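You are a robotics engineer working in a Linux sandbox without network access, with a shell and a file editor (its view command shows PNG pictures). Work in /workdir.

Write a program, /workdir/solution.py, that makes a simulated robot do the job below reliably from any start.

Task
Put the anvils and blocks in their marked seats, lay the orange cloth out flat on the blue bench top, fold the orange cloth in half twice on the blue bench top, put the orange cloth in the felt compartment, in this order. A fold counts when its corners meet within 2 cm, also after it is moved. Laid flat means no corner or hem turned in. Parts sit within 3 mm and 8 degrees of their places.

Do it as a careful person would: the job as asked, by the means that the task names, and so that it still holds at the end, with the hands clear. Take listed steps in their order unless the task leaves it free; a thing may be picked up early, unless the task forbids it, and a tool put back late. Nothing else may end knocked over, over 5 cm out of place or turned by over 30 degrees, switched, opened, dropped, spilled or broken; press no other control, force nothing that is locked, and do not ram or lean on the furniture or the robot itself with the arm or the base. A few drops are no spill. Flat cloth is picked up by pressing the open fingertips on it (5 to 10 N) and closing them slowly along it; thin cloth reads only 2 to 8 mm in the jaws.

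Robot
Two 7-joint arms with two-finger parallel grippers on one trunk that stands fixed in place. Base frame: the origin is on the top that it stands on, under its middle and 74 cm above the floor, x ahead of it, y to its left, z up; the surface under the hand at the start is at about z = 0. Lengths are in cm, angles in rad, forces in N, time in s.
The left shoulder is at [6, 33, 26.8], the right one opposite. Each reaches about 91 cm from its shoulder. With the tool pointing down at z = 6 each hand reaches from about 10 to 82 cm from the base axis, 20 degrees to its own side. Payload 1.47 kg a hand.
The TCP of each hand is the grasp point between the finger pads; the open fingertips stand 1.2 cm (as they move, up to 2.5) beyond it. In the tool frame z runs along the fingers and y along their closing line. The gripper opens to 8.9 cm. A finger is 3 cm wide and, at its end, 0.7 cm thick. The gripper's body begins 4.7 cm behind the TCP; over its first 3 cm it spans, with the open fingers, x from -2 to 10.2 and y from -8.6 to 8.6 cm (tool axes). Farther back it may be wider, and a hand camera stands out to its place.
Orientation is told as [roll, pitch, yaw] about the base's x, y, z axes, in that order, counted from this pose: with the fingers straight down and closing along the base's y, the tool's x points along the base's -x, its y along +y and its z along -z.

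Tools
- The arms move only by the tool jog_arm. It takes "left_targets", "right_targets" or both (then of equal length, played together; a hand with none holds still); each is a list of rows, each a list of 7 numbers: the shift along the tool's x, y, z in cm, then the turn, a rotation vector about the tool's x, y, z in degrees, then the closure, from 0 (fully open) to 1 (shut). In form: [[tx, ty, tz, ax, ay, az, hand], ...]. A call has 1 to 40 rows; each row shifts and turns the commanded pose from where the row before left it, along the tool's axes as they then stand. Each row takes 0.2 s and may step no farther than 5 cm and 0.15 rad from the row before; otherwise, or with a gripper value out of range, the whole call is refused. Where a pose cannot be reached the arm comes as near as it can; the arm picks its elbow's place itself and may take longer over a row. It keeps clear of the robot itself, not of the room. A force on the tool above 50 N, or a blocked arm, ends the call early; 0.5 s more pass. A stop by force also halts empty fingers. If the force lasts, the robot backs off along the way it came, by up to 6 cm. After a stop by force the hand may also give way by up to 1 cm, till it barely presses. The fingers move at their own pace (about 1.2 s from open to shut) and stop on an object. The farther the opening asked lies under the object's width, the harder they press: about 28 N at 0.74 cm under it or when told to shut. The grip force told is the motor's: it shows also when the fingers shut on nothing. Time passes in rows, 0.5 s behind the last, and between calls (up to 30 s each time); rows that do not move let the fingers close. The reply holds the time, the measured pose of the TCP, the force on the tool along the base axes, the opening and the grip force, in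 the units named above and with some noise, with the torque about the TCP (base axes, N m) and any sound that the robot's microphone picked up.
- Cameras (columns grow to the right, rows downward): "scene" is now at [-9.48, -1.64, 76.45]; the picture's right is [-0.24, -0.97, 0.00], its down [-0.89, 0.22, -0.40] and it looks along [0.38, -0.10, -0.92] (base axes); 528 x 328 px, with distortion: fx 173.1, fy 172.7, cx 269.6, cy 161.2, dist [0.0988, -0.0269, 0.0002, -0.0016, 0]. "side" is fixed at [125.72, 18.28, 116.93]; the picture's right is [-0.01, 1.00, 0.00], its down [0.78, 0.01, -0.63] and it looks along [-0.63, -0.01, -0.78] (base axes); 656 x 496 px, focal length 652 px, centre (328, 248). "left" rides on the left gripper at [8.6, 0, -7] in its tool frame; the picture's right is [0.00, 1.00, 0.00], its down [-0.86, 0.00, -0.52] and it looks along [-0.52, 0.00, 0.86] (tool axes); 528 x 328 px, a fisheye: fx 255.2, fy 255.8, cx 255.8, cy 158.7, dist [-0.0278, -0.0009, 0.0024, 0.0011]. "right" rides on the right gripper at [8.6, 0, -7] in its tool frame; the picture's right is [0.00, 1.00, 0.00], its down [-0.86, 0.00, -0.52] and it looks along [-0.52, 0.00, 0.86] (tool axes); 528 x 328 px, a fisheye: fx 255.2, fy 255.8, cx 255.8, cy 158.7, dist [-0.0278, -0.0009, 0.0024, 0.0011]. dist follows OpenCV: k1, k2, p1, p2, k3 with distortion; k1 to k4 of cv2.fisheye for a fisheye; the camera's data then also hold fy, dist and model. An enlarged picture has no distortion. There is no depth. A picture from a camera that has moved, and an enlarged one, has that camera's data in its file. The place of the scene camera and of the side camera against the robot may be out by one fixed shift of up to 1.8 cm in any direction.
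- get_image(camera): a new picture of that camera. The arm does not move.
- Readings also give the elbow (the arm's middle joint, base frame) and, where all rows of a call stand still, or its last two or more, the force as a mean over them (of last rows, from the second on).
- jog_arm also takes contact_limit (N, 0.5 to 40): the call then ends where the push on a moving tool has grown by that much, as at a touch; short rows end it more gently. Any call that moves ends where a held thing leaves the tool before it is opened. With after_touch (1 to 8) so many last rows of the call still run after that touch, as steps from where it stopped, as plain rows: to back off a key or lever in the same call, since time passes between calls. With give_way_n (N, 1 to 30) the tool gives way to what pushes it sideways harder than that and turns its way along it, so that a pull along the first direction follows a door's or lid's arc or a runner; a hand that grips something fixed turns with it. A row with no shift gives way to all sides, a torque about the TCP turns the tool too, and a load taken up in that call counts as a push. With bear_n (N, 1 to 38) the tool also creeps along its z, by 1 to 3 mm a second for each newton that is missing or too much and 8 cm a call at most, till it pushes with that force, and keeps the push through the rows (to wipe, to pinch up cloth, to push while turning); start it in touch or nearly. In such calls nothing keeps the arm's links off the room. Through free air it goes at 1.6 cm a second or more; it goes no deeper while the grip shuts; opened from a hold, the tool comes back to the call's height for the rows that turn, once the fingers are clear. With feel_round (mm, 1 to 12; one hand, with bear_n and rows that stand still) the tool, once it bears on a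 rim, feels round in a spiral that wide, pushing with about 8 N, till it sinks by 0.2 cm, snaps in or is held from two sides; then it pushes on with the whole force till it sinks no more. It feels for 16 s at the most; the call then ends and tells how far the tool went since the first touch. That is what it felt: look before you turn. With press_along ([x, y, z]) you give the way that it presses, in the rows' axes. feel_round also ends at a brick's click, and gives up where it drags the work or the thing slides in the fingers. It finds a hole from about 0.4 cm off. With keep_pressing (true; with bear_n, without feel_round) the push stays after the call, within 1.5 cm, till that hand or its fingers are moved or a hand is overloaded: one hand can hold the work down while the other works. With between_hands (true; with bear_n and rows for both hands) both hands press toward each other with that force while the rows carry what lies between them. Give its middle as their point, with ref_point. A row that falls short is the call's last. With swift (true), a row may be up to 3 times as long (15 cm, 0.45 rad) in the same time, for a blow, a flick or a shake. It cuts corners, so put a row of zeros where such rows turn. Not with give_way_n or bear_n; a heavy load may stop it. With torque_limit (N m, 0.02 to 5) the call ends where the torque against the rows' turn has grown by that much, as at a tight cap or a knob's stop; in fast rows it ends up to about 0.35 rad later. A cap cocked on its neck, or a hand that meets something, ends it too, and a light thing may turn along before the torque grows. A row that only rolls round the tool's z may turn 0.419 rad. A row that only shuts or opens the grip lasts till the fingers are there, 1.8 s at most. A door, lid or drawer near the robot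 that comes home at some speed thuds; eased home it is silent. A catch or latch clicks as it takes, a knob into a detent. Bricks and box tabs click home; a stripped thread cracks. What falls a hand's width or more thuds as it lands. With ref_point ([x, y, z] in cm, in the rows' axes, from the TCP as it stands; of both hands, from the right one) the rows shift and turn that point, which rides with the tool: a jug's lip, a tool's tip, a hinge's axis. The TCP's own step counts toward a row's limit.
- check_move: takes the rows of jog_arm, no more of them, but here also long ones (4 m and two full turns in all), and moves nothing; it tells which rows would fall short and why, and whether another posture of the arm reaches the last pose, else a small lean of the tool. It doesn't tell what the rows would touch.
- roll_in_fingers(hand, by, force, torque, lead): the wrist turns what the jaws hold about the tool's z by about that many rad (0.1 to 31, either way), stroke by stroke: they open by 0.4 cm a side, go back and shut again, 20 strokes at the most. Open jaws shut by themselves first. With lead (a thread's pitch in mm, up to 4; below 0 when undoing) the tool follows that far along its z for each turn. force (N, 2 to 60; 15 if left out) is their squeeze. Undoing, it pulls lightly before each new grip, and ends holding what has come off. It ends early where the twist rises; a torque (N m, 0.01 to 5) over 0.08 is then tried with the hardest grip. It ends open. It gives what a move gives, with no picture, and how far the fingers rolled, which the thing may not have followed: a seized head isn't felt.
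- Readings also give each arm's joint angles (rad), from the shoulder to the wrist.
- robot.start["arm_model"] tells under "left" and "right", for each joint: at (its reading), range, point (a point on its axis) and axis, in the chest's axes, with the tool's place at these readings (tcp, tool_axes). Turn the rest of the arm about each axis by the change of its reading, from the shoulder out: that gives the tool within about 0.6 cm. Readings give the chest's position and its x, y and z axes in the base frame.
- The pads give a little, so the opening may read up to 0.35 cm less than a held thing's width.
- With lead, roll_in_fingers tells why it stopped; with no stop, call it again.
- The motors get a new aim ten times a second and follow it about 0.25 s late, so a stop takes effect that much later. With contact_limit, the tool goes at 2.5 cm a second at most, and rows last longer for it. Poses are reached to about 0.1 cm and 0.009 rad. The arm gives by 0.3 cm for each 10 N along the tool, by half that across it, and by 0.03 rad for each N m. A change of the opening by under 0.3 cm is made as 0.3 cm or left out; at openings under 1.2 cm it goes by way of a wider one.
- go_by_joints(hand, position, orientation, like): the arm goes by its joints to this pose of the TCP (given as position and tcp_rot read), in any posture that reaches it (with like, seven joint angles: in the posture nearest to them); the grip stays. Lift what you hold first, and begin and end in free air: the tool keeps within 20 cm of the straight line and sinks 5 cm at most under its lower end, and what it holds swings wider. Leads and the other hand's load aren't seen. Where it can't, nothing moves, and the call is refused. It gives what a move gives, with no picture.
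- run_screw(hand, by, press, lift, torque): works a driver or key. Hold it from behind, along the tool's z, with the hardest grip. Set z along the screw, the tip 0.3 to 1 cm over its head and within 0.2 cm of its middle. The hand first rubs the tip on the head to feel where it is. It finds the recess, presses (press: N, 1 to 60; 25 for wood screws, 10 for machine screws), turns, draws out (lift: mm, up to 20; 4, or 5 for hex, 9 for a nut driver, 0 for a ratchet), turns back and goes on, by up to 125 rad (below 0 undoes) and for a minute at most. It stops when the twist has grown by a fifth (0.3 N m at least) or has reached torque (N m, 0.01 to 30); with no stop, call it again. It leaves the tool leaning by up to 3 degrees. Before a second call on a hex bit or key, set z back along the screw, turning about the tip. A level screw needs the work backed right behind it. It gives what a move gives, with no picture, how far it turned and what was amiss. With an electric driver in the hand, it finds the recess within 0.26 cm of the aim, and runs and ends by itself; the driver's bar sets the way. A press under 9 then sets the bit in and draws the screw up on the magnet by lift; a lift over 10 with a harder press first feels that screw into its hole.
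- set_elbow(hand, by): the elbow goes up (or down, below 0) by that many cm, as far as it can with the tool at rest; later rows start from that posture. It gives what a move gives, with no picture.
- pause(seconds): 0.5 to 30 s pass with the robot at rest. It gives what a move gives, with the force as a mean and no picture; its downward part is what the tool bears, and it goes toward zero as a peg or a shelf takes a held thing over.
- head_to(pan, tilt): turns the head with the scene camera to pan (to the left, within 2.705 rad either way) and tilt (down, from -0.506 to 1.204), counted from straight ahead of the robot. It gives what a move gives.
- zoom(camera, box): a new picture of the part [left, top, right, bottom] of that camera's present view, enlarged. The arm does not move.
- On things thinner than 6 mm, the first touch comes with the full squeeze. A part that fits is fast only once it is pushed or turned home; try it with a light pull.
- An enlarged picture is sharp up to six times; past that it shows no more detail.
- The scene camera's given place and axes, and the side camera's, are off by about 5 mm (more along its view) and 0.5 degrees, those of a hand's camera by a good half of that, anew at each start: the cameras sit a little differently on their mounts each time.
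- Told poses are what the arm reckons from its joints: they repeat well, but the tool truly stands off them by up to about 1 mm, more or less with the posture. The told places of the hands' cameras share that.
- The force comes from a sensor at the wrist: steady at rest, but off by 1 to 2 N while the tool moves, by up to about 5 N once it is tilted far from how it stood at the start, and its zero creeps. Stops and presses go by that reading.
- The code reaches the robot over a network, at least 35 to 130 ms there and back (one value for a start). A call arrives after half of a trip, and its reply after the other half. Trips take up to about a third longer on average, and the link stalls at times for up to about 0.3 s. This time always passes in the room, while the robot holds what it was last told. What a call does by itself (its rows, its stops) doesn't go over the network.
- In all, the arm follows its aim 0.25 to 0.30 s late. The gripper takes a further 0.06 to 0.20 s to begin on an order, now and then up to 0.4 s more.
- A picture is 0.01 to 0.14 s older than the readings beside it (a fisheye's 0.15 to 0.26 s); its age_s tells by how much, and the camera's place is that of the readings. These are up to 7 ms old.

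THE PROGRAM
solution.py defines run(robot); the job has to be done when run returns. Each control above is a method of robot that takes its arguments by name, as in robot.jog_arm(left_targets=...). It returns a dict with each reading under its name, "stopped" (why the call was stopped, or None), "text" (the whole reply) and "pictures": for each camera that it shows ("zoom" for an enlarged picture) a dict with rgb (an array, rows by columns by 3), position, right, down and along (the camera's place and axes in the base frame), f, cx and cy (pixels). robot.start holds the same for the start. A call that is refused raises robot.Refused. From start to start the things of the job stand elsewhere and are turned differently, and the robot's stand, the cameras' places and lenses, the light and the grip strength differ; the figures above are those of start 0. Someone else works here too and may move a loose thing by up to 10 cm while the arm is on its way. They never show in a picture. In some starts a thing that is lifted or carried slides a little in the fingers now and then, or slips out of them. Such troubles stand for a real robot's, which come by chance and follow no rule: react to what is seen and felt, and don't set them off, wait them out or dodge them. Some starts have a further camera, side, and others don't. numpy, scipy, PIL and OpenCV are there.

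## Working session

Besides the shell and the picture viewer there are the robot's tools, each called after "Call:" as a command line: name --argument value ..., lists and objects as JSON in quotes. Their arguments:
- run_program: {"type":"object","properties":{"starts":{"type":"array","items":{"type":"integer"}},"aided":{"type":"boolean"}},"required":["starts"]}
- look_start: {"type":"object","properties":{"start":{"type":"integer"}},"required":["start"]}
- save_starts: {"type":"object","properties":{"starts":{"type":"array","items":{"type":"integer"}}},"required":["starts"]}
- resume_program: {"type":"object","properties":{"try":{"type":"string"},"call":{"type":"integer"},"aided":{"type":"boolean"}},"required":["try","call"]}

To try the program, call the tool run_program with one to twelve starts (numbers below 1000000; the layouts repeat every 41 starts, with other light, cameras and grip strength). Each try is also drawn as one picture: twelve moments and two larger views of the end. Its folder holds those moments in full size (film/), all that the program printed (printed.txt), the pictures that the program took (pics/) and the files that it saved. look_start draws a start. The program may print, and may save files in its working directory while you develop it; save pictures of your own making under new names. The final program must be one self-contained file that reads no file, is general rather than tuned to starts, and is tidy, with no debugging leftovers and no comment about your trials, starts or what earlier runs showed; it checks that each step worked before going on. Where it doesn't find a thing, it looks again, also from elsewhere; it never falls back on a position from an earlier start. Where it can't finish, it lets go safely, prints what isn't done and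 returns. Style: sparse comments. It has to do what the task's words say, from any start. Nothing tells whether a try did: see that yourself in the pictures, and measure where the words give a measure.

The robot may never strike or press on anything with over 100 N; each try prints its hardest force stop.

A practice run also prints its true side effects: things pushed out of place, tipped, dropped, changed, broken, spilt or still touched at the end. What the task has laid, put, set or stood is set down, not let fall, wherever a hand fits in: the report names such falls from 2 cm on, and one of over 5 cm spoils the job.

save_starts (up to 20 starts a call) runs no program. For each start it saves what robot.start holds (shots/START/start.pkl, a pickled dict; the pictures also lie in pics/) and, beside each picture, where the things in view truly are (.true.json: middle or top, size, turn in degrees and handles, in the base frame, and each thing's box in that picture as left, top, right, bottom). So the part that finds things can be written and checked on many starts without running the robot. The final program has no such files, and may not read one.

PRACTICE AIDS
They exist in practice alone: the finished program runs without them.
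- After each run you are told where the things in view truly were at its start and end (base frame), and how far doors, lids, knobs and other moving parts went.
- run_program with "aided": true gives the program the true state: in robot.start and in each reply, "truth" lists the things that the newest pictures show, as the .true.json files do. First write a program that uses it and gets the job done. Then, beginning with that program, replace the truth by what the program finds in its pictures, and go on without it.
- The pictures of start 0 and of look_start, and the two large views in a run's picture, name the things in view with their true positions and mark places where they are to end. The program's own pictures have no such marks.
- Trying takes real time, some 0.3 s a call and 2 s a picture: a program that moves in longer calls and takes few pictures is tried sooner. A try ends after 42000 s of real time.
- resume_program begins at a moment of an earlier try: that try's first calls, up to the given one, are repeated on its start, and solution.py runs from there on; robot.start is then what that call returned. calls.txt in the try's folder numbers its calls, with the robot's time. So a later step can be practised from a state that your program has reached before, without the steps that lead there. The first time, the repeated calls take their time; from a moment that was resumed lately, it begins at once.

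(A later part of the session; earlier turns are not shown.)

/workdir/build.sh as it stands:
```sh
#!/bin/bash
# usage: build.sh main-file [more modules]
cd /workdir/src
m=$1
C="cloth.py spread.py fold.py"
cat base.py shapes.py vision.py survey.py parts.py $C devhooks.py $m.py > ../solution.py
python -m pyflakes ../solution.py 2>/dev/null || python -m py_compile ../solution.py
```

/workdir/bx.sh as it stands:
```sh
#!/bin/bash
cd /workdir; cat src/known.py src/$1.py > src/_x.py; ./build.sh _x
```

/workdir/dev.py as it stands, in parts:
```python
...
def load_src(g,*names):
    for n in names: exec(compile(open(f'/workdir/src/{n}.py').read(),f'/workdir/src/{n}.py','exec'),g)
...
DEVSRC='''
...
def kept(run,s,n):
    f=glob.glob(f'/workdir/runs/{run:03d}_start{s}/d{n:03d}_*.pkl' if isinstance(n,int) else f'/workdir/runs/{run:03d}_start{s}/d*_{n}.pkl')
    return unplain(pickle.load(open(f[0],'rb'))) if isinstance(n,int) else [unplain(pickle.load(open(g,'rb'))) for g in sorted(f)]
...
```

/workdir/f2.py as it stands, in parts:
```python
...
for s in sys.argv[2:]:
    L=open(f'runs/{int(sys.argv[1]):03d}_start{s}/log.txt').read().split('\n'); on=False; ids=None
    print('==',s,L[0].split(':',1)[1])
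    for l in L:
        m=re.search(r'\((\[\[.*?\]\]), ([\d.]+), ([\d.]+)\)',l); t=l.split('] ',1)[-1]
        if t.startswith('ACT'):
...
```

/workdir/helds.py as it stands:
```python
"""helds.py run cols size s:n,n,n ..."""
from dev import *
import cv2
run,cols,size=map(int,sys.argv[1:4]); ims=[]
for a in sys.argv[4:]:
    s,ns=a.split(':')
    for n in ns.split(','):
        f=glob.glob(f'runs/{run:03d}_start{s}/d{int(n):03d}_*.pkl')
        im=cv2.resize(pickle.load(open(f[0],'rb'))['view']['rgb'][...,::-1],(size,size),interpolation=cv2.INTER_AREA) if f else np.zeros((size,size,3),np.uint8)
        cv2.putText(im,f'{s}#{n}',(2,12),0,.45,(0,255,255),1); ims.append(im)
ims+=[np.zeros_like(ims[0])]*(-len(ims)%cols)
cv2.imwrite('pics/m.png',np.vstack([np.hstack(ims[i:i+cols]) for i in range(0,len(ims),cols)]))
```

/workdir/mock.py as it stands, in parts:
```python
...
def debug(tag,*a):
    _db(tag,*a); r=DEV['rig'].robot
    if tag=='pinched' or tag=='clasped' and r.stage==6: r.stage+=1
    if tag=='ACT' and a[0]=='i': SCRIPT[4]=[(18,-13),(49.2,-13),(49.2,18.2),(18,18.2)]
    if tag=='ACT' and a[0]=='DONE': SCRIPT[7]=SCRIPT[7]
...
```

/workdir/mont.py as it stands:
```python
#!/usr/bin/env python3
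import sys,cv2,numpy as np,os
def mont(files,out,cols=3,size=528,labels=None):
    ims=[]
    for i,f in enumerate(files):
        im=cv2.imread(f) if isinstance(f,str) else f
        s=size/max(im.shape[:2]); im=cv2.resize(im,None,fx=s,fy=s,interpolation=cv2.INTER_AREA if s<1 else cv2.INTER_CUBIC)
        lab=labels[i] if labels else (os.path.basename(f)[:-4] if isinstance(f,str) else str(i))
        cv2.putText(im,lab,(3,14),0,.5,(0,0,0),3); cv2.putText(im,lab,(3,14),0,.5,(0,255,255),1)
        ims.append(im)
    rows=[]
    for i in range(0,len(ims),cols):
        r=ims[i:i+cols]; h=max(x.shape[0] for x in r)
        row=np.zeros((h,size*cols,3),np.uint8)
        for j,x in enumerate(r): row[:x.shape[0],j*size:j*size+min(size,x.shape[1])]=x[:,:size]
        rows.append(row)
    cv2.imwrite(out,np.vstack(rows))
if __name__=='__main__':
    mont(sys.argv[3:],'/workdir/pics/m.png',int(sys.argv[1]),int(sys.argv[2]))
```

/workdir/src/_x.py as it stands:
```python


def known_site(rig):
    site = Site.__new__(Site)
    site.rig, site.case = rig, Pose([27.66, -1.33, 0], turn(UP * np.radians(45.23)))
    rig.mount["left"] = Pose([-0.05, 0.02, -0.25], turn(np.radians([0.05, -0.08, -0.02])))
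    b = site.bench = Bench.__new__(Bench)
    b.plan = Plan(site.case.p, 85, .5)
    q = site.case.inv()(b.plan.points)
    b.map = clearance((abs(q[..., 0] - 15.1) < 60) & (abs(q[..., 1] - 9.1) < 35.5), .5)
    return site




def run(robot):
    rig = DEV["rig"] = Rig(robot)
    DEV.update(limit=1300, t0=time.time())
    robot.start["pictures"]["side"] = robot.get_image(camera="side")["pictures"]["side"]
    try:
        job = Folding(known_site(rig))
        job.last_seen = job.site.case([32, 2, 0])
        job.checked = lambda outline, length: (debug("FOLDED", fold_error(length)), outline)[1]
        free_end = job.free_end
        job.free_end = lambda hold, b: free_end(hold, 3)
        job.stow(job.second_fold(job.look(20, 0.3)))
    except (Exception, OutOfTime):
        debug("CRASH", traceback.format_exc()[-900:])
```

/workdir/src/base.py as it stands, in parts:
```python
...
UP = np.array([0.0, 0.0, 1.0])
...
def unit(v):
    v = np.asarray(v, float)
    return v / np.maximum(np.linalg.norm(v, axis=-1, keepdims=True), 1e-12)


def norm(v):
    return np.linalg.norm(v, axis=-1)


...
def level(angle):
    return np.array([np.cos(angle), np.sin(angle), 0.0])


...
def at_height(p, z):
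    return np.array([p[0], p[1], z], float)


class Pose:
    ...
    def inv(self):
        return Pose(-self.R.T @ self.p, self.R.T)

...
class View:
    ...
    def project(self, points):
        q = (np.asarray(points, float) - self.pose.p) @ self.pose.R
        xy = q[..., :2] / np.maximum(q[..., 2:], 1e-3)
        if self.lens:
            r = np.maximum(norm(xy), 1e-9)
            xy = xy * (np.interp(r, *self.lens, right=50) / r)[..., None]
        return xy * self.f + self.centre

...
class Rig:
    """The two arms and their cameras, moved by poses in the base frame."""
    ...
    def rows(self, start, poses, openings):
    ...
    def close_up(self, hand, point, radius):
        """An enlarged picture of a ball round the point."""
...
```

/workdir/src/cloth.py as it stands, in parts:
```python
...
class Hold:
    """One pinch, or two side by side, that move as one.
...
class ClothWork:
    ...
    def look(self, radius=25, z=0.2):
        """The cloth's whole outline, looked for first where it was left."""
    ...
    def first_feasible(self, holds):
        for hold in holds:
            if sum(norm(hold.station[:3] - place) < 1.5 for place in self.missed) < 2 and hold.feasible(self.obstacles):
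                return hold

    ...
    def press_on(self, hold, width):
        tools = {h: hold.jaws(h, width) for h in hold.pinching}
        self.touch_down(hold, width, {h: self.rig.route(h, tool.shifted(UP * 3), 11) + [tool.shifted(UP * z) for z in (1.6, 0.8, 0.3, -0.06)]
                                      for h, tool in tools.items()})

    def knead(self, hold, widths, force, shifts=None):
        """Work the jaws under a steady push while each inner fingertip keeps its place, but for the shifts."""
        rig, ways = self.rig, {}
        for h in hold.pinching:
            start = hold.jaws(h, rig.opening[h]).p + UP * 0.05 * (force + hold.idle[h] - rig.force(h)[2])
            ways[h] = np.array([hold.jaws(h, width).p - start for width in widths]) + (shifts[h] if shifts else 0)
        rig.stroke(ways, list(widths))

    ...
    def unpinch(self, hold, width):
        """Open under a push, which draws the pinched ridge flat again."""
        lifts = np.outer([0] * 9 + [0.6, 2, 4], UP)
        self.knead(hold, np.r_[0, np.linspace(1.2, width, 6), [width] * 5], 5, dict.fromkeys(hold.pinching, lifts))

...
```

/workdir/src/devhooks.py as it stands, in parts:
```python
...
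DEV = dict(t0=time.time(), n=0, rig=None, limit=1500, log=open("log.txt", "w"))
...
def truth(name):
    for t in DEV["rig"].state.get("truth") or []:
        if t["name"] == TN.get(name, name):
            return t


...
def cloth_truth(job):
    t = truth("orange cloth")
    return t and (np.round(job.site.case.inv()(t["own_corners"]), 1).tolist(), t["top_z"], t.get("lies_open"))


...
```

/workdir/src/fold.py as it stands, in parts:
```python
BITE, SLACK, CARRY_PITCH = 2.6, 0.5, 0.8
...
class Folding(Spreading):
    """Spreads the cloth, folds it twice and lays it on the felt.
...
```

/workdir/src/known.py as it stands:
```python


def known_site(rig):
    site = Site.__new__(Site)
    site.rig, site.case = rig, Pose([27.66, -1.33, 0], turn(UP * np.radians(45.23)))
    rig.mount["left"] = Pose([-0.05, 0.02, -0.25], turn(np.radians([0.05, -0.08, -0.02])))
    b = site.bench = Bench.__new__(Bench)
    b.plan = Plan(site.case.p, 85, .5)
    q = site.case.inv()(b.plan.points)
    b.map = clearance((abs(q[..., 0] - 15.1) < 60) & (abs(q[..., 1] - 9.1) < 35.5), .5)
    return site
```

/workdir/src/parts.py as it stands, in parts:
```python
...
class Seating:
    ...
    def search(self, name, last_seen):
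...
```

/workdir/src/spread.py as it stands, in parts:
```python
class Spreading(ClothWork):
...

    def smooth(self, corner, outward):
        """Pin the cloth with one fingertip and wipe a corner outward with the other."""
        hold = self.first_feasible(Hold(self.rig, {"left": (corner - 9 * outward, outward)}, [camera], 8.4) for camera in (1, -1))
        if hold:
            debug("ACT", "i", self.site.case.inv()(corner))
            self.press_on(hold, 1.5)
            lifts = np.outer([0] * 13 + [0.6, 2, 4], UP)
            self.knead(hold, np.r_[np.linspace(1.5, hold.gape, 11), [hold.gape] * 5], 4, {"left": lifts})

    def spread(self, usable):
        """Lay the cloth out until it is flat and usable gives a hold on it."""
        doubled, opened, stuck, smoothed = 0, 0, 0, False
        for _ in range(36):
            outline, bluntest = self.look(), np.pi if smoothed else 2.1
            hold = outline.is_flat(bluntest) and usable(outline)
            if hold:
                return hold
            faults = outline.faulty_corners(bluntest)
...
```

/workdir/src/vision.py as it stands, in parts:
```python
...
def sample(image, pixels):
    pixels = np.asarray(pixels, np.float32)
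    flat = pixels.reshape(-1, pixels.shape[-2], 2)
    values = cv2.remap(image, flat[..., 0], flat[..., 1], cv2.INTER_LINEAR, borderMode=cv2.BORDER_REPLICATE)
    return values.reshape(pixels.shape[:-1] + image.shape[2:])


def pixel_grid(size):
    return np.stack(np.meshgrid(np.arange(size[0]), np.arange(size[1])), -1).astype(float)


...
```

```bash
cd /workdir
cat > f1.py <<'E'
"""f1.py run starts: fold 1 trace"""
import sys,re,numpy as np,ast
def f(a): return ','.join('%.1f'%x for x in a)
for s in sys.argv[2:]:
    L=[l.split('] ',1)[-1] for l in open(f'runs/{int(sys.argv[1]):03d}_start{s}/log.txt').read().split('\n') if ' jog:' not in l]
    for i,t in enumerate(L):
        if t.startswith('ACT: f1'):
            j=next((k for k in range(i+1,len(L)) if L[k].startswith(('FOLDED','TROUBLE'))),len(L)); rows=L[i:j]
            cs=[k for k,r in enumerate(rows) if r.startswith('corner')]
            if len(cs)<2: continue
            T=lambda r:np.array(ast.literal_eval(re.search(r'\((\[\[.*?\]\]), ',r)[1]))
            C=T(rows[cs[-1]]); o=np.argsort(C[:,2]); ids=sorted(o[:2],key=lambda i:C[i,0])+sorted(o[2:],key=lambda i:C[i,0])
            print(s,[r[9:25] for r in rows if r.startswith(('pinched','tight'))],'seen',*[r.split()[1]+re.sub(r'\s+',' ',r[r.index('['):r.index('(')]).replace(' 0. ]',']') for r in (rows[cs[-1]],rows[cs[-2]])])
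            for r in rows[cs[-1]:]:
                if '([[' in r and not r.startswith('hand'):
                    C=T(r)[ids]; print('   ',r.split()[1],'bottom',f(C[0]),f(C[1]),'top',f(C[2]),f(C[3]))
E
python f1.py 31 14 16 20 21 22 23 24 26 27; python helds.py 31 6 270 23:26 27:26 26:22 14:26 24:26 16:27 14:22,23 16:23,24 20:16,17 14:33,34,36 26:29,30,32
```

```text
14 ['[0.2, 0.2] [0.01'] seen #20[16.81 -4.62] -0.37 0.08 0.10  #19[47.89 -5.91] 0.91 -0.34 0.39 
    #20 bottom 16.6,-5.5,0.1 47.8,-6.0,0.1 top 17.8,13.5,10.0 48.4,13.1,10.4
    #21 bottom 16.6,-5.4,0.1 47.8,-6.2,0.1 top 17.9,-1.4,0.2 48.3,-2.8,0.7
    #24 bottom 16.4,-6.0,0.1 47.9,-6.8,0.1 top 17.6,-5.1,0.3 48.3,-6.2,0.2
16 ['[0.25, 0.21] [0.'] seen #21[17.99 -6.23] 0.90 -1.02 0.41  #20[49.04 -6.4] 1.07 0.74 0.08 
    #21 bottom 18.3,-6.4,0.1 49.4,-6.4,0.1 top 17.8,12.5,11.0 48.8,12.6,10.5
    #22 bottom 18.3,-6.0,0.1 49.5,-7.0,0.1 top 18.9,-3.4,1.0 49.9,-3.1,0.6
    #25 bottom 17.5,-5.3,0.1 49.2,-7.6,0.1 top 19.1,-6.7,0.4 49.9,-6.7,0.1
20 ['[0.25, 0.22] [0.'] seen #14[16.59 -5.66] 0.71 0.35 0.41  #13[48.18 -6.47] 1.52 0.16 0.33 
    #14 bottom 16.9,-6.1,0.1 47.9,-6.7,0.1 top 17.2,13.1,11.1 45.8,13.8,13.2
    #15 bottom 16.9,-5.9,0.1 48.0,-6.9,0.1 top 17.1,-2.9,1.0 45.8,-2.4,3.4
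    #18 bottom 16.8,-6.2,0.1 47.9,-8.7,0.2 top 17.3,-6.1,0.2 46.0,-4.9,2.1
21 ['[0.2, 0.2] [0.01'] seen #27[16.97 -5.49] 0.64 0.05 0.30  #26[48.02 -6.23] 1.38 0.14 0.42 
    #27 bottom 16.9,-5.7,0.1 47.9,-6.0,0.1 top 16.7,13.0,11.1 47.7,13.1,10.6
    #28 bottom 16.9,-5.6,0.1 48.0,-6.3,0.1 top 17.2,-3.0,1.1 48.2,-2.9,0.7
    #31 bottom 16.9,-6.4,0.1 48.0,-7.0,0.1 top 17.4,-6.4,0.2 48.4,-6.2,0.2
22 ['[0.2, 0.2] [0.01'] seen #17[28.11 -6.65 -0. ] 1.54 -1.12 0.47  #16[58.88 -6.06 -0. ] 0.95 0.79 0.47 
    #17 bottom 28.5,-6.6,0.1 58.8,-6.0,0.1 top 27.2,13.0,10.6 58.1,13.2,10.4
    #18 bottom 28.4,-6.5,0.1 58.9,-6.2,0.1 top 28.1,-3.7,0.7 59.2,-2.7,0.6
    #21 bottom 28.4,-6.8,0.1 58.8,-8.0,0.1 top 28.4,-7.1,0.2 58.9,-6.5,0.2
22 ['[0.2, 0.2] [0.01'] seen #37[58.73 0.16 -0. ] -5.26 0.61 0.69  #34[58.87 0.02 -0. ] -5.13 0.75 0.73 
    #37 bottom 27.7,3.9,0.1 58.0,6.7,0.1 top 27.5,13.2,10.7 58.1,13.0,10.5
23 ['[0.21, 0.21] [0.'] seen #20[16.7 -5.71] 0.94 0.14 0.79  #19[48.15 -5.92] 1.14 -0.04 0.39 
    #20 bottom 16.9,-5.3,0.1 47.8,-6.2,0.1 top 16.9,13.5,10.3 48.4,13.0,10.9
    #21 bottom 16.8,-5.4,0.1 47.8,-6.0,0.1 top 17.2,-2.9,0.5 48.7,-2.6,0.9
    #24 bottom 16.9,-6.2,0.1 47.8,-6.8,0.1 top 17.4,-6.6,0.1 48.8,-5.9,0.1
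24 ['[0.2, 0.2] [0.0,'] seen #20[17.77 -5.56] 0.70 -0.76 0.33  #19[49.07 -5.49] 0.63 0.85 0.26 
    #20 bottom 17.9,-5.7,0.1 49.1,-5.6,0.1 top 17.1,13.0,10.8 48.4,13.0,10.8
    #21 bottom 17.9,-5.5,0.1 49.2,-5.8,0.1 top 18.0,-3.1,0.9 49.4,-2.4,0.9
    #24 bottom 17.8,-5.6,0.1 49.2,-6.5,0.1 top 18.3,-6.2,0.2 49.3,-5.8,0.6
26 ['[0.24, 0.24] [0.'] seen #16[16.93 -5.34] -0.16 0.19 0.28  #15[47.5 -6.34] 0.83 -0.48 0.41 
    #16 bottom 16.5,-5.9,0.1 47.7,-6.2,0.1 top 17.4,12.0,12.4 48.3,12.3,10.5
    #17 bottom 16.4,-5.9,0.1 47.8,-6.7,0.1 top 17.2,-3.0,2.4 48.2,-3.3,0.8
    #20 bottom 16.5,-6.4,0.1 47.9,-7.2,0.1 top 17.3,-5.8,1.0 48.1,-6.5,0.1
27 ['[0.19, 0.19] [0.'] seen #20[17.04 -6.34] 1.62 0.14 0.27  #19[48.16 -6.03] 1.31 0.30 0.29 
    #20 bottom 17.2,-6.2,0.1 48.1,-6.1,0.1 top 16.7,13.3,10.8 47.6,13.2,10.6
    #21 bottom 17.2,-6.2,0.1 48.1,-6.1,0.1 top 17.4,-3.8,1.0 48.2,-2.5,0.5
    #24 bottom 17.2,-6.8,0.1 48.2,-6.5,0.1 top 17.4,-7.2,0.5 48.1,-5.9,0.2
```

View /workdir/pics/m.png

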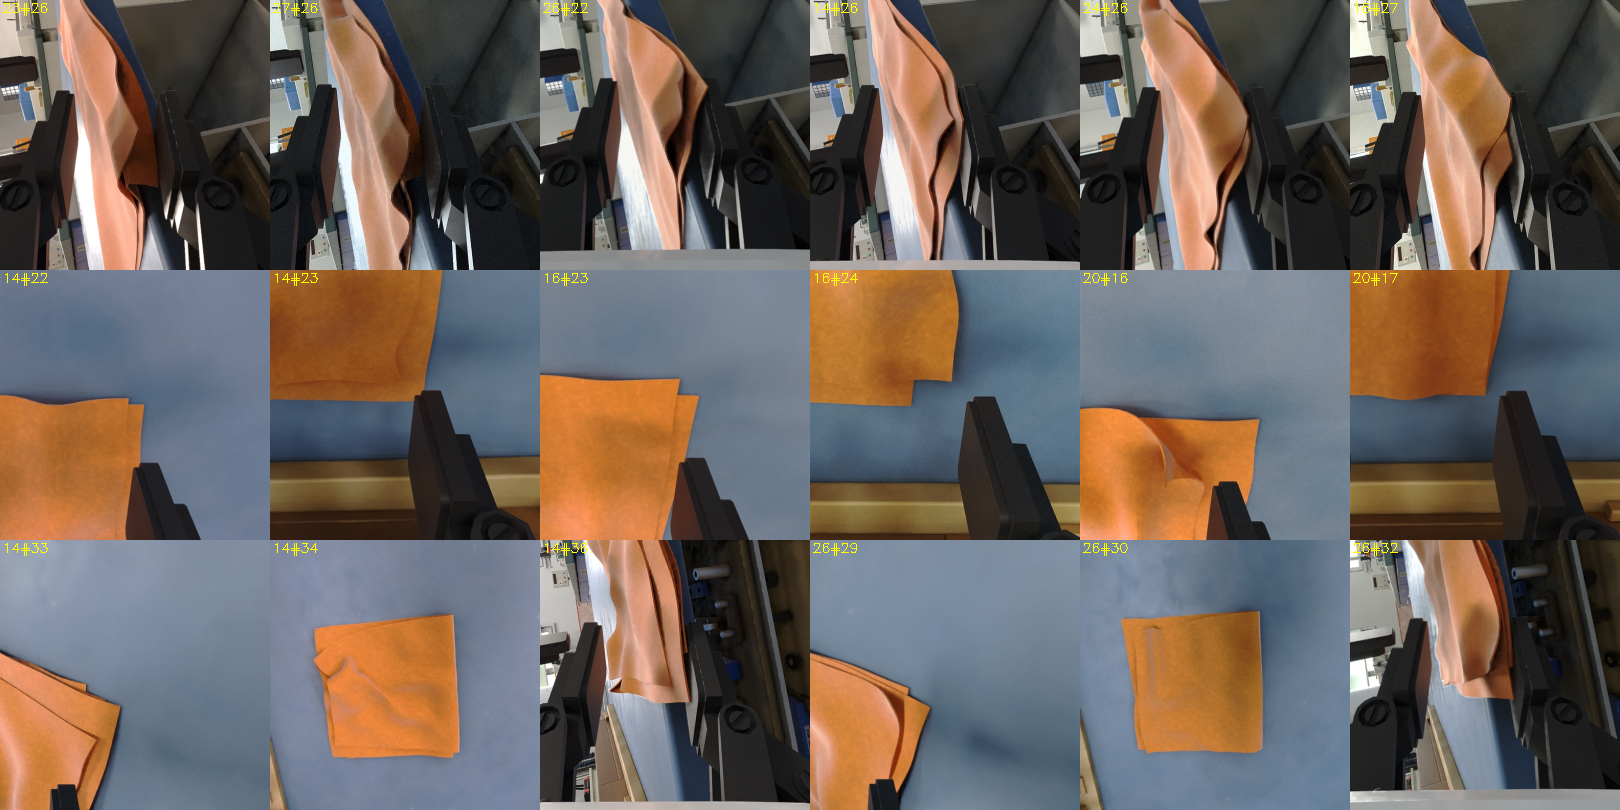

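```bash
cd /workdir
python helds.py 31 6 270 16:28,29,31 24:27,28,30 14:27,28,30 27:27,28,30 14:24 16:25 20:18 22:21 26:20 20:10
```

```text
(no output)
```

View /workdir/pics/m.png

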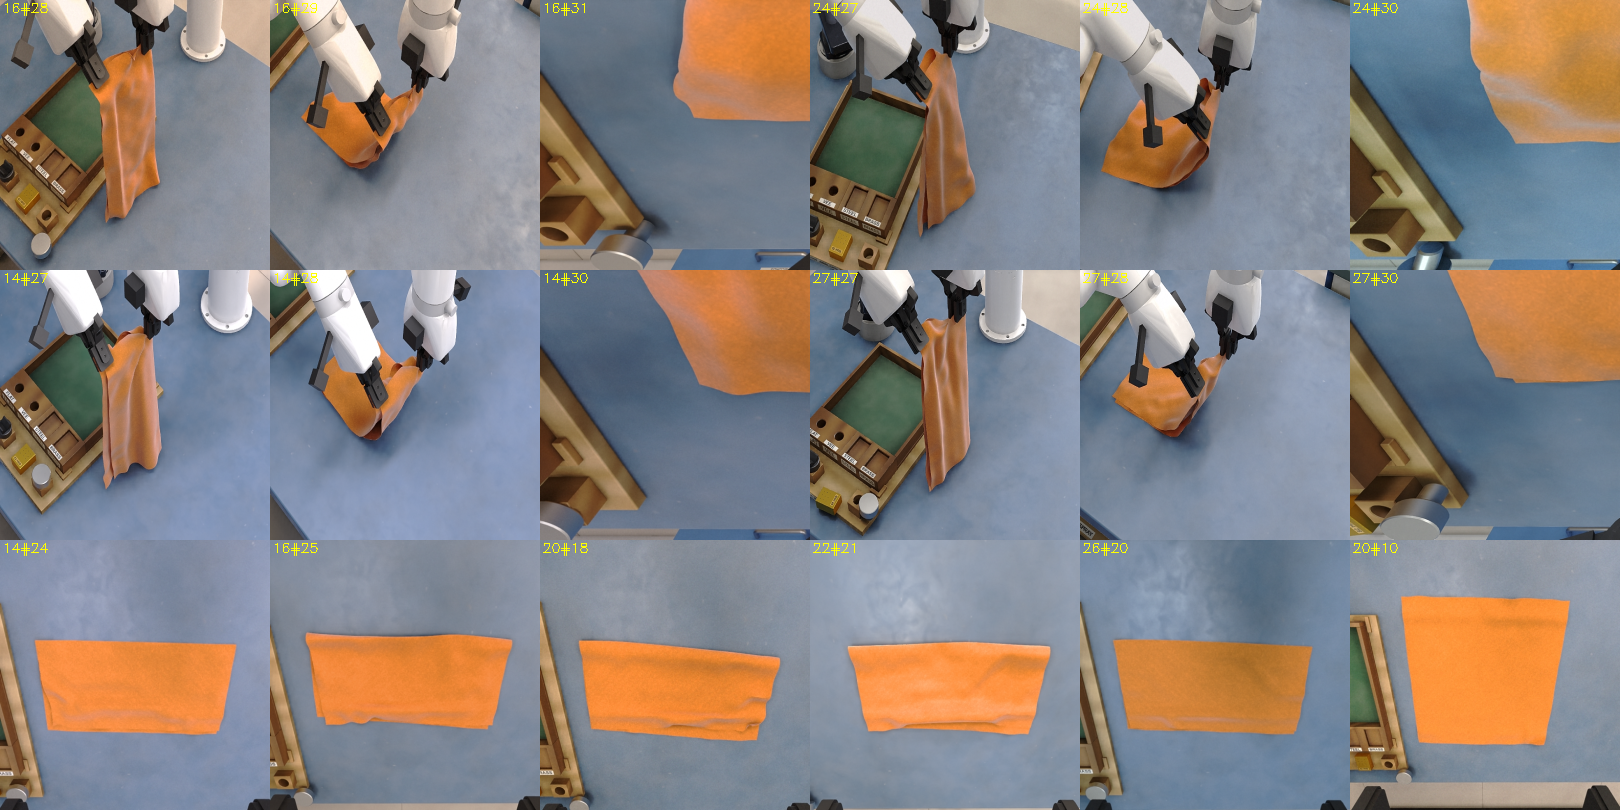

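```bash
cd /workdir; cat > moved.py <<'E'
"""moved.py run: when the case or a part moved"""
import sys,glob,pickle,re,numpy as np
for d in sorted(glob.glob(f'runs/{int(sys.argv[1]):03d}_start*')):
    last={}; L=open(d+'/log.txt').read().split('\n')
    for f in sorted(glob.glob(d+'/d*.pkl')):
        n=int(f.split('/d')[-1][:3]); i=next((k for k,l in enumerate(L) if f'#{n} ' in l+' '),0)
        act=[l.split('] ')[1][:24] for l in L[:i] if 'ACT' in l][-1:]
        for t in pickle.load(open(f,'rb'))['truth'] or []:
            if t['name'] in ('anvil case',)+tuple(sys.argv[2:]):
                c=np.array(t['centre']); k=t['name']
                if k in last and np.abs(c-last[k][0]).max()>0.15: print(d[9:],k,last[k][1],'->',f.split('/')[-1],(c-last[k][0]).round(1),act)
                last[k]=c,n
E
python moved.py 31; cat looks.py | head -30; python looks.py 31 200 18:4 19:3 17:1 21:4
```

```text
start20 anvil case 26 -> d027_hand.pkl [-0.4 -0.4  0. ] ['ACT: f2']
start20 anvil case 33 -> d034_hand.pkl [0.3 0.1 0. ] ['ACT: st']
start24 anvil case 32 -> d033_hand.pkl [-0.2 -0.2  0. ] ['ACT: f2']
start26 anvil case 28 -> d029_hand.pkl [-0.2 -0.2  0. ] ['ACT: f2']
start27 anvil case 32 -> d033_hand.pkl [-0.6 -0.6  0. ] ['ACT: f2']
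"""looks.py run size start... : rectified look pictures per start with true corners"""
from dev import *
load_src(globals(),'base','shapes','vision','survey'); exec(DEVSRC)
run,size=int(sys.argv[1]),int(sys.argv[2]); rows=[]
N=1600//size
for a in sys.argv[3:]:
    s,lo=map(int,(a+":0").split(":")[:2])
    row=[]
    for f in sorted(glob.glob(f"runs/{run:03d}_start{s}/d*_look.pkl"))[lo:lo+N]:
        d=unplain(pickle.load(open(f,'rb'))); v=d['view']; case=d['case']
        T=[t for t in d['truth'] or [] if t['name']=='orange cloth']
        o=d['outline']; c=case.inv()((o.max(0)+o.min(0))/2) if o is not None else FELT
        half=21 if o is not None and norm(o.max(0)-o.min(0))>33 else 14
        g=(pixel_grid([size,size])/size*2-1)*half
        P=case(np.dstack([c[0]+g[...,0],c[1]-g[...,1],0*g[...,0]+c[2]]))
        im=np.ascontiguousarray(sample(v.rgb,v.project(P))[...,::-1])
        for t in T:
            for i,q in enumerate(case.inv()(t['own_corners'])):
                x,y=int(((q[0]-c[0])/half+1)*size/2),int(((c[1]-q[1])/half+1)*size/2)
                cv2.circle(im,(x,y),2,(255,255,255),-1); cv2.putText(im,str(i),(x+3,y-3),0,.35,(255,255,255),1)
        cv2.putText(im,f'{s}#{int(f.split("/")[-1][1:4])} {c[0]:.0f},{c[1]:.0f} h{half}',(2,12),0,.4,(0,255,255),1)
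        row.append(im)
    rows.append(row)
n=max(map(len,rows))
cv2.imwrite('pics/m.png',np.vstack([np.hstack(r+[np.zeros((size,size,3),np.uint8)]*(n-len(r))) for r in rows]))
```

View /workdir/pics/m.png

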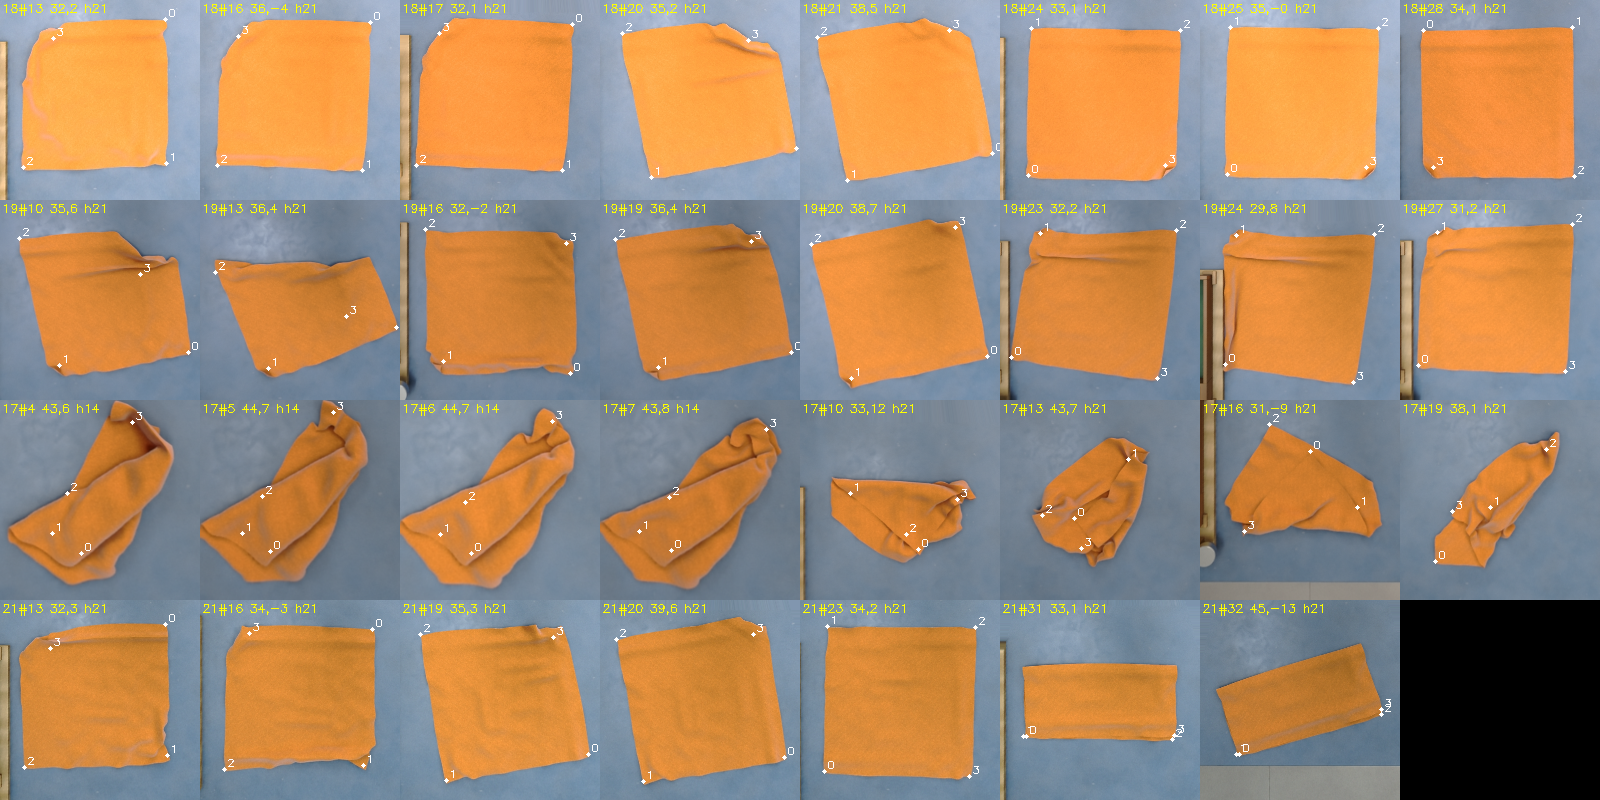

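```bash
cd /workdir
cat > t16.py <<'E'
"""t16.py run:start:corner:n,n ... magnified corner patches"""
from dev import *
load_src(globals(),"base","shapes","vision","survey","cloth"); exec(DEVSRC)
ims=[]
for a in sys.argv[1:]:
    run,s,k,ns=a.split(':')
    for n in ns.split(','):
        d=kept(int(run),int(s),int(n)); v=d['view']; T=np.array([t for t in d['truth'] if t['name']=='orange cloth'][0]['own_corners']); t=T[int(k)]
        P=at_height(t,.3)+((pixel_grid([200,200])*0.04-4)*[1,-1])@np.array([level(np.pi/4),level(3*np.pi/4)])
        im=np.uint8(sample(v.rgb,v.project(P)))[...,::-1].copy(); cv2.circle(im,(100,100),2,(255,255,255),-1)
        cv2.putText(im,f'{s}#{n} z{t[2]:.1f} {norm(T-t)[[(int(k)+1)%4,int(k)-1]].round(1)}',(1,12),0,.4,(0,255,255),1); ims.append(im)
ims+=[np.zeros_like(ims[0])]*(-len(ims)%8)
cv2.imwrite('pics/m.png',np.vstack([np.hstack(ims[i:i+8]) for i in range(0,len(ims),8)]))
E
python t16.py 31:19:1:4,7,10,16,19,20,23,27 31:18:3:20,21,24,25,28 31:21:1:10,13,16 25:8:0:16 25:8:1:16 25:8:2:16 25:8:3:16 31:20:0:10 31:20:1:10 31:20:2:10 31:20:3:10; grep -n "zoom" runs/031_start19/calls.txt | sed -n 12,22p | cut -c1-100; grep "#10 \|#16 " runs/031_start19/log.txt | cut -c1-40
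```

```text
41:41 93.7 s zoom
44:44 99.4 s zoom
48:48 107.9 s zoom
53:53 122.4 s zoom
55:55 128.1 s zoom
59:59 136.7 s zoom
64:64 150.3 s zoom
67:67 155.9 s zoom
71:71 164.2 s zoom
76:76 179.0 s zoom
79:79 186.2 s zoom
[108 1446] look: #10 824.77 [[26.6, 29.8
[164 2222] look: #16 895.34 [[27.4, 29.4
```

View /workdir/pics/m.png

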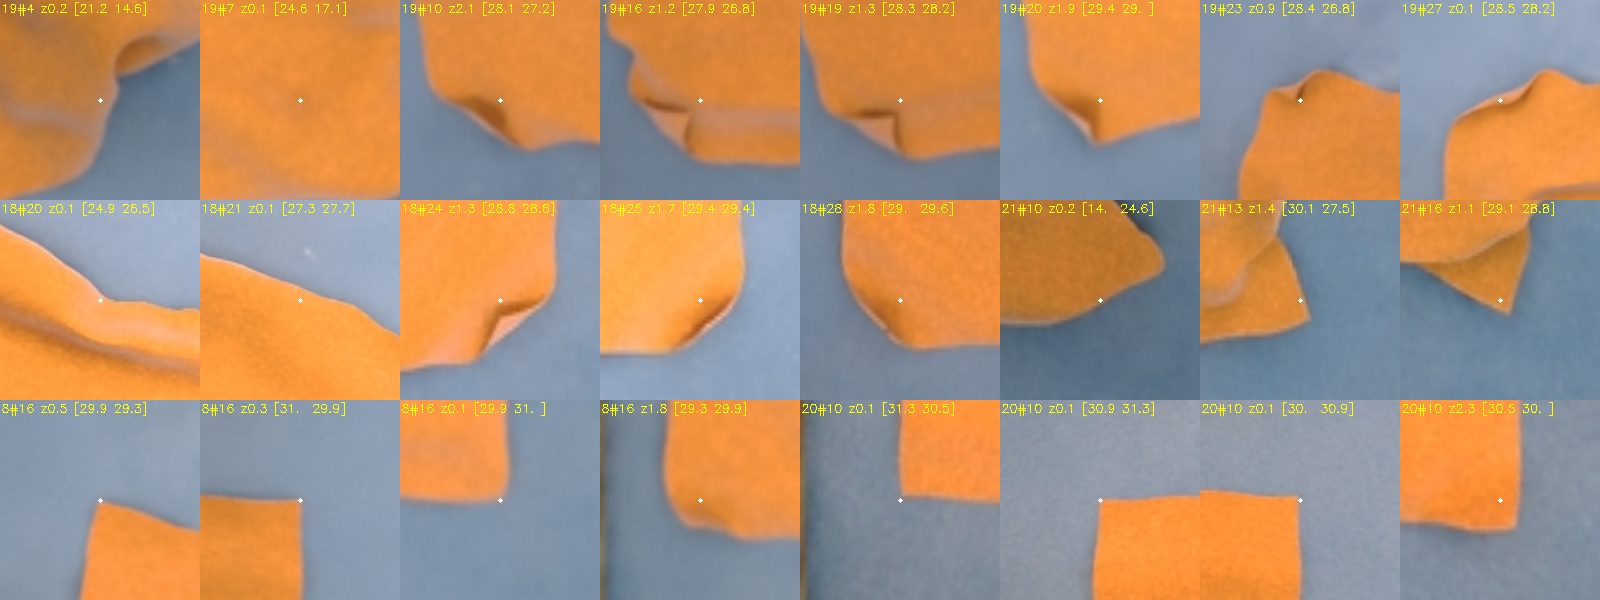

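```bash
cd /workdir; python - <<'E'
s=open('src/spread.py').read()
a=s.index("    def smooth("); b=s.index("    def spread(")
s=s[:a]+'''    def smooth(self, corner, outward, inset=4.0, force=4):
        """Open the jaws on the cloth just inside a corner, so that one fingertip wipes it flat."""
        pinch = corner - inset * outward, outward
        hold = self.first_feasible(Hold(self.rig, {"left": pinch}, [camera], 8.4, sweep=0) for camera in (1, -1))
        if hold:
            debug("ACT", "i", self.site.case.inv()(corner))
            self.press_on(hold, 0)
            lifts = np.outer([0] * 14 + [0.6, 2, 4], UP)
            self.knead(hold, np.r_[0, np.linspace(1.2, hold.gape, 11), [hold.gape] * 5], force, {"left": lifts})

'''+s[b:]
open('src/spread.py','w').write(s)
E
cat > src/exp10.py <<'E'


def run(robot):
    rig = DEV["rig"] = Rig(robot)
    DEV.update(limit=600, t0=time.time())
    try:
        job = Folding(known_site(rig))
        job.last_seen = job.site.case([35, 6, 0])
        for inset, force in ((4.3, 4), (3.3, 10), (0, 0), (4.3, 4)):
            job.look()
            C = np.array(truth("orange cloth")["own_corners"])
            debug("curl", C[1, 2], norm(C - C[1]))
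            if C[1, 2] < 0.5:
                break
            outward = unit(unit((C[1] - C[0]) * [1, 1, 0]) + unit((C[1] - C[2]) * [1, 1, 0]))
            corner = at_height(C[1], 0) + outward * min(C[1, 2] * 1.3, 2.7)
            if force:
                job.smooth(corner, outward, inset, force)
            else:
                hold = job.first_feasible(Hold(rig, {"left": (corner - 6.5 * outward, outward)}, [camera], 4.3) for camera in (1, -1))
                job.press_on(hold, 3.0)
                job.knead(hold, np.r_[3.5, 4, 4.5, 5, 5.5, 5.5, np.linspace(5, 0, 9), 0, 0], 9)
                job.unpinch(hold, 8)
            debug("hand", dict(keep=1, view=rig.close_up("left", corner, 5)), cloth_truth(job))
    except (Exception, OutOfTime):
        debug("CRASH", traceback.format_exc()[-900:])
E
./bx.sh exp10
```

```text
(no output)
```

Call:
resume_program --try "031_start19" --call 48 --aided true

```text
start 19: the program ran to its end; ended at 167 s after 19 calls; force stops 0; side effects: none; picture: runs/032_start19/film.png
truly, at the start (base frame, cm): flat anvil middle [49.5, -6.0, 3.0], turned 73.0 degrees; vee anvil middle [38.0, -16.8, 3.5], turned 45.0 degrees; steel hardness block middle [32.2, -22.1, 2.1], turned 163.0 degrees; brass hardness block middle [42.6, -12.2, 2.1], turned 45.0 degrees; orange cloth middle [64.7, 22.7, 2.3], its own corners [[57.8, 21.5, 2.6], [65.6, 28.2, 1.7], [62.1, 29.2, 4.5], [62.2, 15.9, 0.1]], 20% lying open; blue bench top top [31.8, 15.6, 0.0], turned 45.0 degrees; felt compartment top [25.6, 0.5, 1.8], turned 45.0 degrees; anvil case middle [27.6, -1.5, 2.7], turned 45.0 degrees; anvil case work board middle [30.1, -3.9, 1.7], turned 45.0 degrees
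truly, at the end (base frame, cm): flat anvil middle [49.5, -6.0, 3.0], turned 73.0 degrees; vee anvil middle [38.0, -16.8, 3.5], turned 45.0 degrees; steel hardness block middle [32.2, -22.1, 2.1], turned 163.0 degrees; brass hardness block middle [42.6, -12.2, 2.1], turned 45.0 degrees; orange cloth middle [48.8, 28.9, 0.3], its own corners [[69.3, 33.4, 0.5], [52.5, 9.1, 0.4], [26.7, 25.0, 0.1], [50.1, 37.6, 0.2]], 86% lying open; blue bench top top [31.8, 15.6, 0.0], turned 45.0 degrees; felt compartment top [25.6, 0.5, 1.8], turned 45.0 degrees; anvil case middle [27.6, -1.5, 2.7], turned 45.0 degrees; anvil case work board middle [30.1, -3.9, 1.7], turned 45.0 degrees
```

```bash
cd /workdir; grep -v " jog:\| no:" runs/032_start19/log.txt | cut -c1-250
```

```text
[108 0] brink: -26.639584 [33.36  0.07  0.  ]
[110 9] look: #1 840.69 [[30.2, 26.7, 20.2, 33.0], [2.7, 0.7, 0.7, 4.1], [1.7, 2.4, 1.9, 1.7]] ([[53.6, -5.0, 0.5], [26.5, -7.5, 2.1], [18.2, 19.2, 0.1], [43.5, 11.6, 0.2]], 2.8, 0.84)
[110 9] curl: 2.10 [27.19  0.   28.11 25.62]
[110 9] ACT: i [25.04 -9.79  0.  ]
[117 36] down: {'left': (([-0.3,  0. ,  3.9]), ([ 0.01, -0.04,  0.02]))} [np.float64(-0.2)]
[122 73] hand: #2 ([[53.7, -5.0, 0.5], [25.0, -10.0, 1.4], [18.2, 19.2, 0.1], [43.5, 11.6, 0.2]], 2.8, 0.84)
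[127 86] look: #3 844.06 [[30.7, 29.4, 20.2, 32.9], [0.7, 0.6, 0.6, 4.1], [1.8, 1.6, 1.9, 1.7]] ([[53.7, -5.0, 0.5], [25.0, -10.0, 1.4], [18.2, 19.2, 0.1], [43.5, 11.6, 0.2]], 2.8, 0.84)
[127 86] curl: 1.40 [29.11  0.   30.06 28.42]
[127 86] ACT: i [ 24.04 -11.53   0.  ]
[134 111] down: {'left': (([-0.3, -0.1,  4.1]), ([0.01, 0.  , 0.01]))} [np.float64(-0.1)]
[144 199] hand: #4 ([[53.7, -5.0, 0.5], [25.0, -10.0, 1.4], [18.2, 19.2, 0.1], [43.5, 11.6, 0.2]], 2.8, 0.85)
[149 221] look: #5 846.62 [[30.7, 29.4, 20.3, 32.9], [0.7, 0.6, 0.6, 4.2], [1.8, 1.5, 1.9, 1.7]] ([[53.7, -5.0, 0.5], [25.0, -10.0, 1.4], [18.2, 19.2, 0.1], [43.5, 11.6, 0.2]], 2.8, 0.85)
[149 221] curl: 1.40 [29.11  0.   30.06 28.42]
[156 256] down: {'left': (([-0.6,  0.1,  5. ]), ([-0.02, -0.05,  0.02]))} [np.float64(-0.3)]
[163 342] hand: #6 ([[54.0, -5.1, 0.5], [24.9, -10.3, 0.4], [18.0, 19.2, 0.1], [43.4, 11.5, 0.2]], 2.8, 0.86)
[167 363] look: #7 858.83 [[30.5, 29.6, 20.3, 32.8], [0.6, 1.0, 0.6, 4.2], [1.7, 1.6, 1.9, 1.7]] ([[54.0, -5.1, 0.5], [24.9, -10.3, 0.4], [18.0, 19.2, 0.1], [43.4, 11.5, 0.2]], 2.8, 0.86)
[167 363] curl: 0.40 [29.54  0.   30.31 28.6 ]
```

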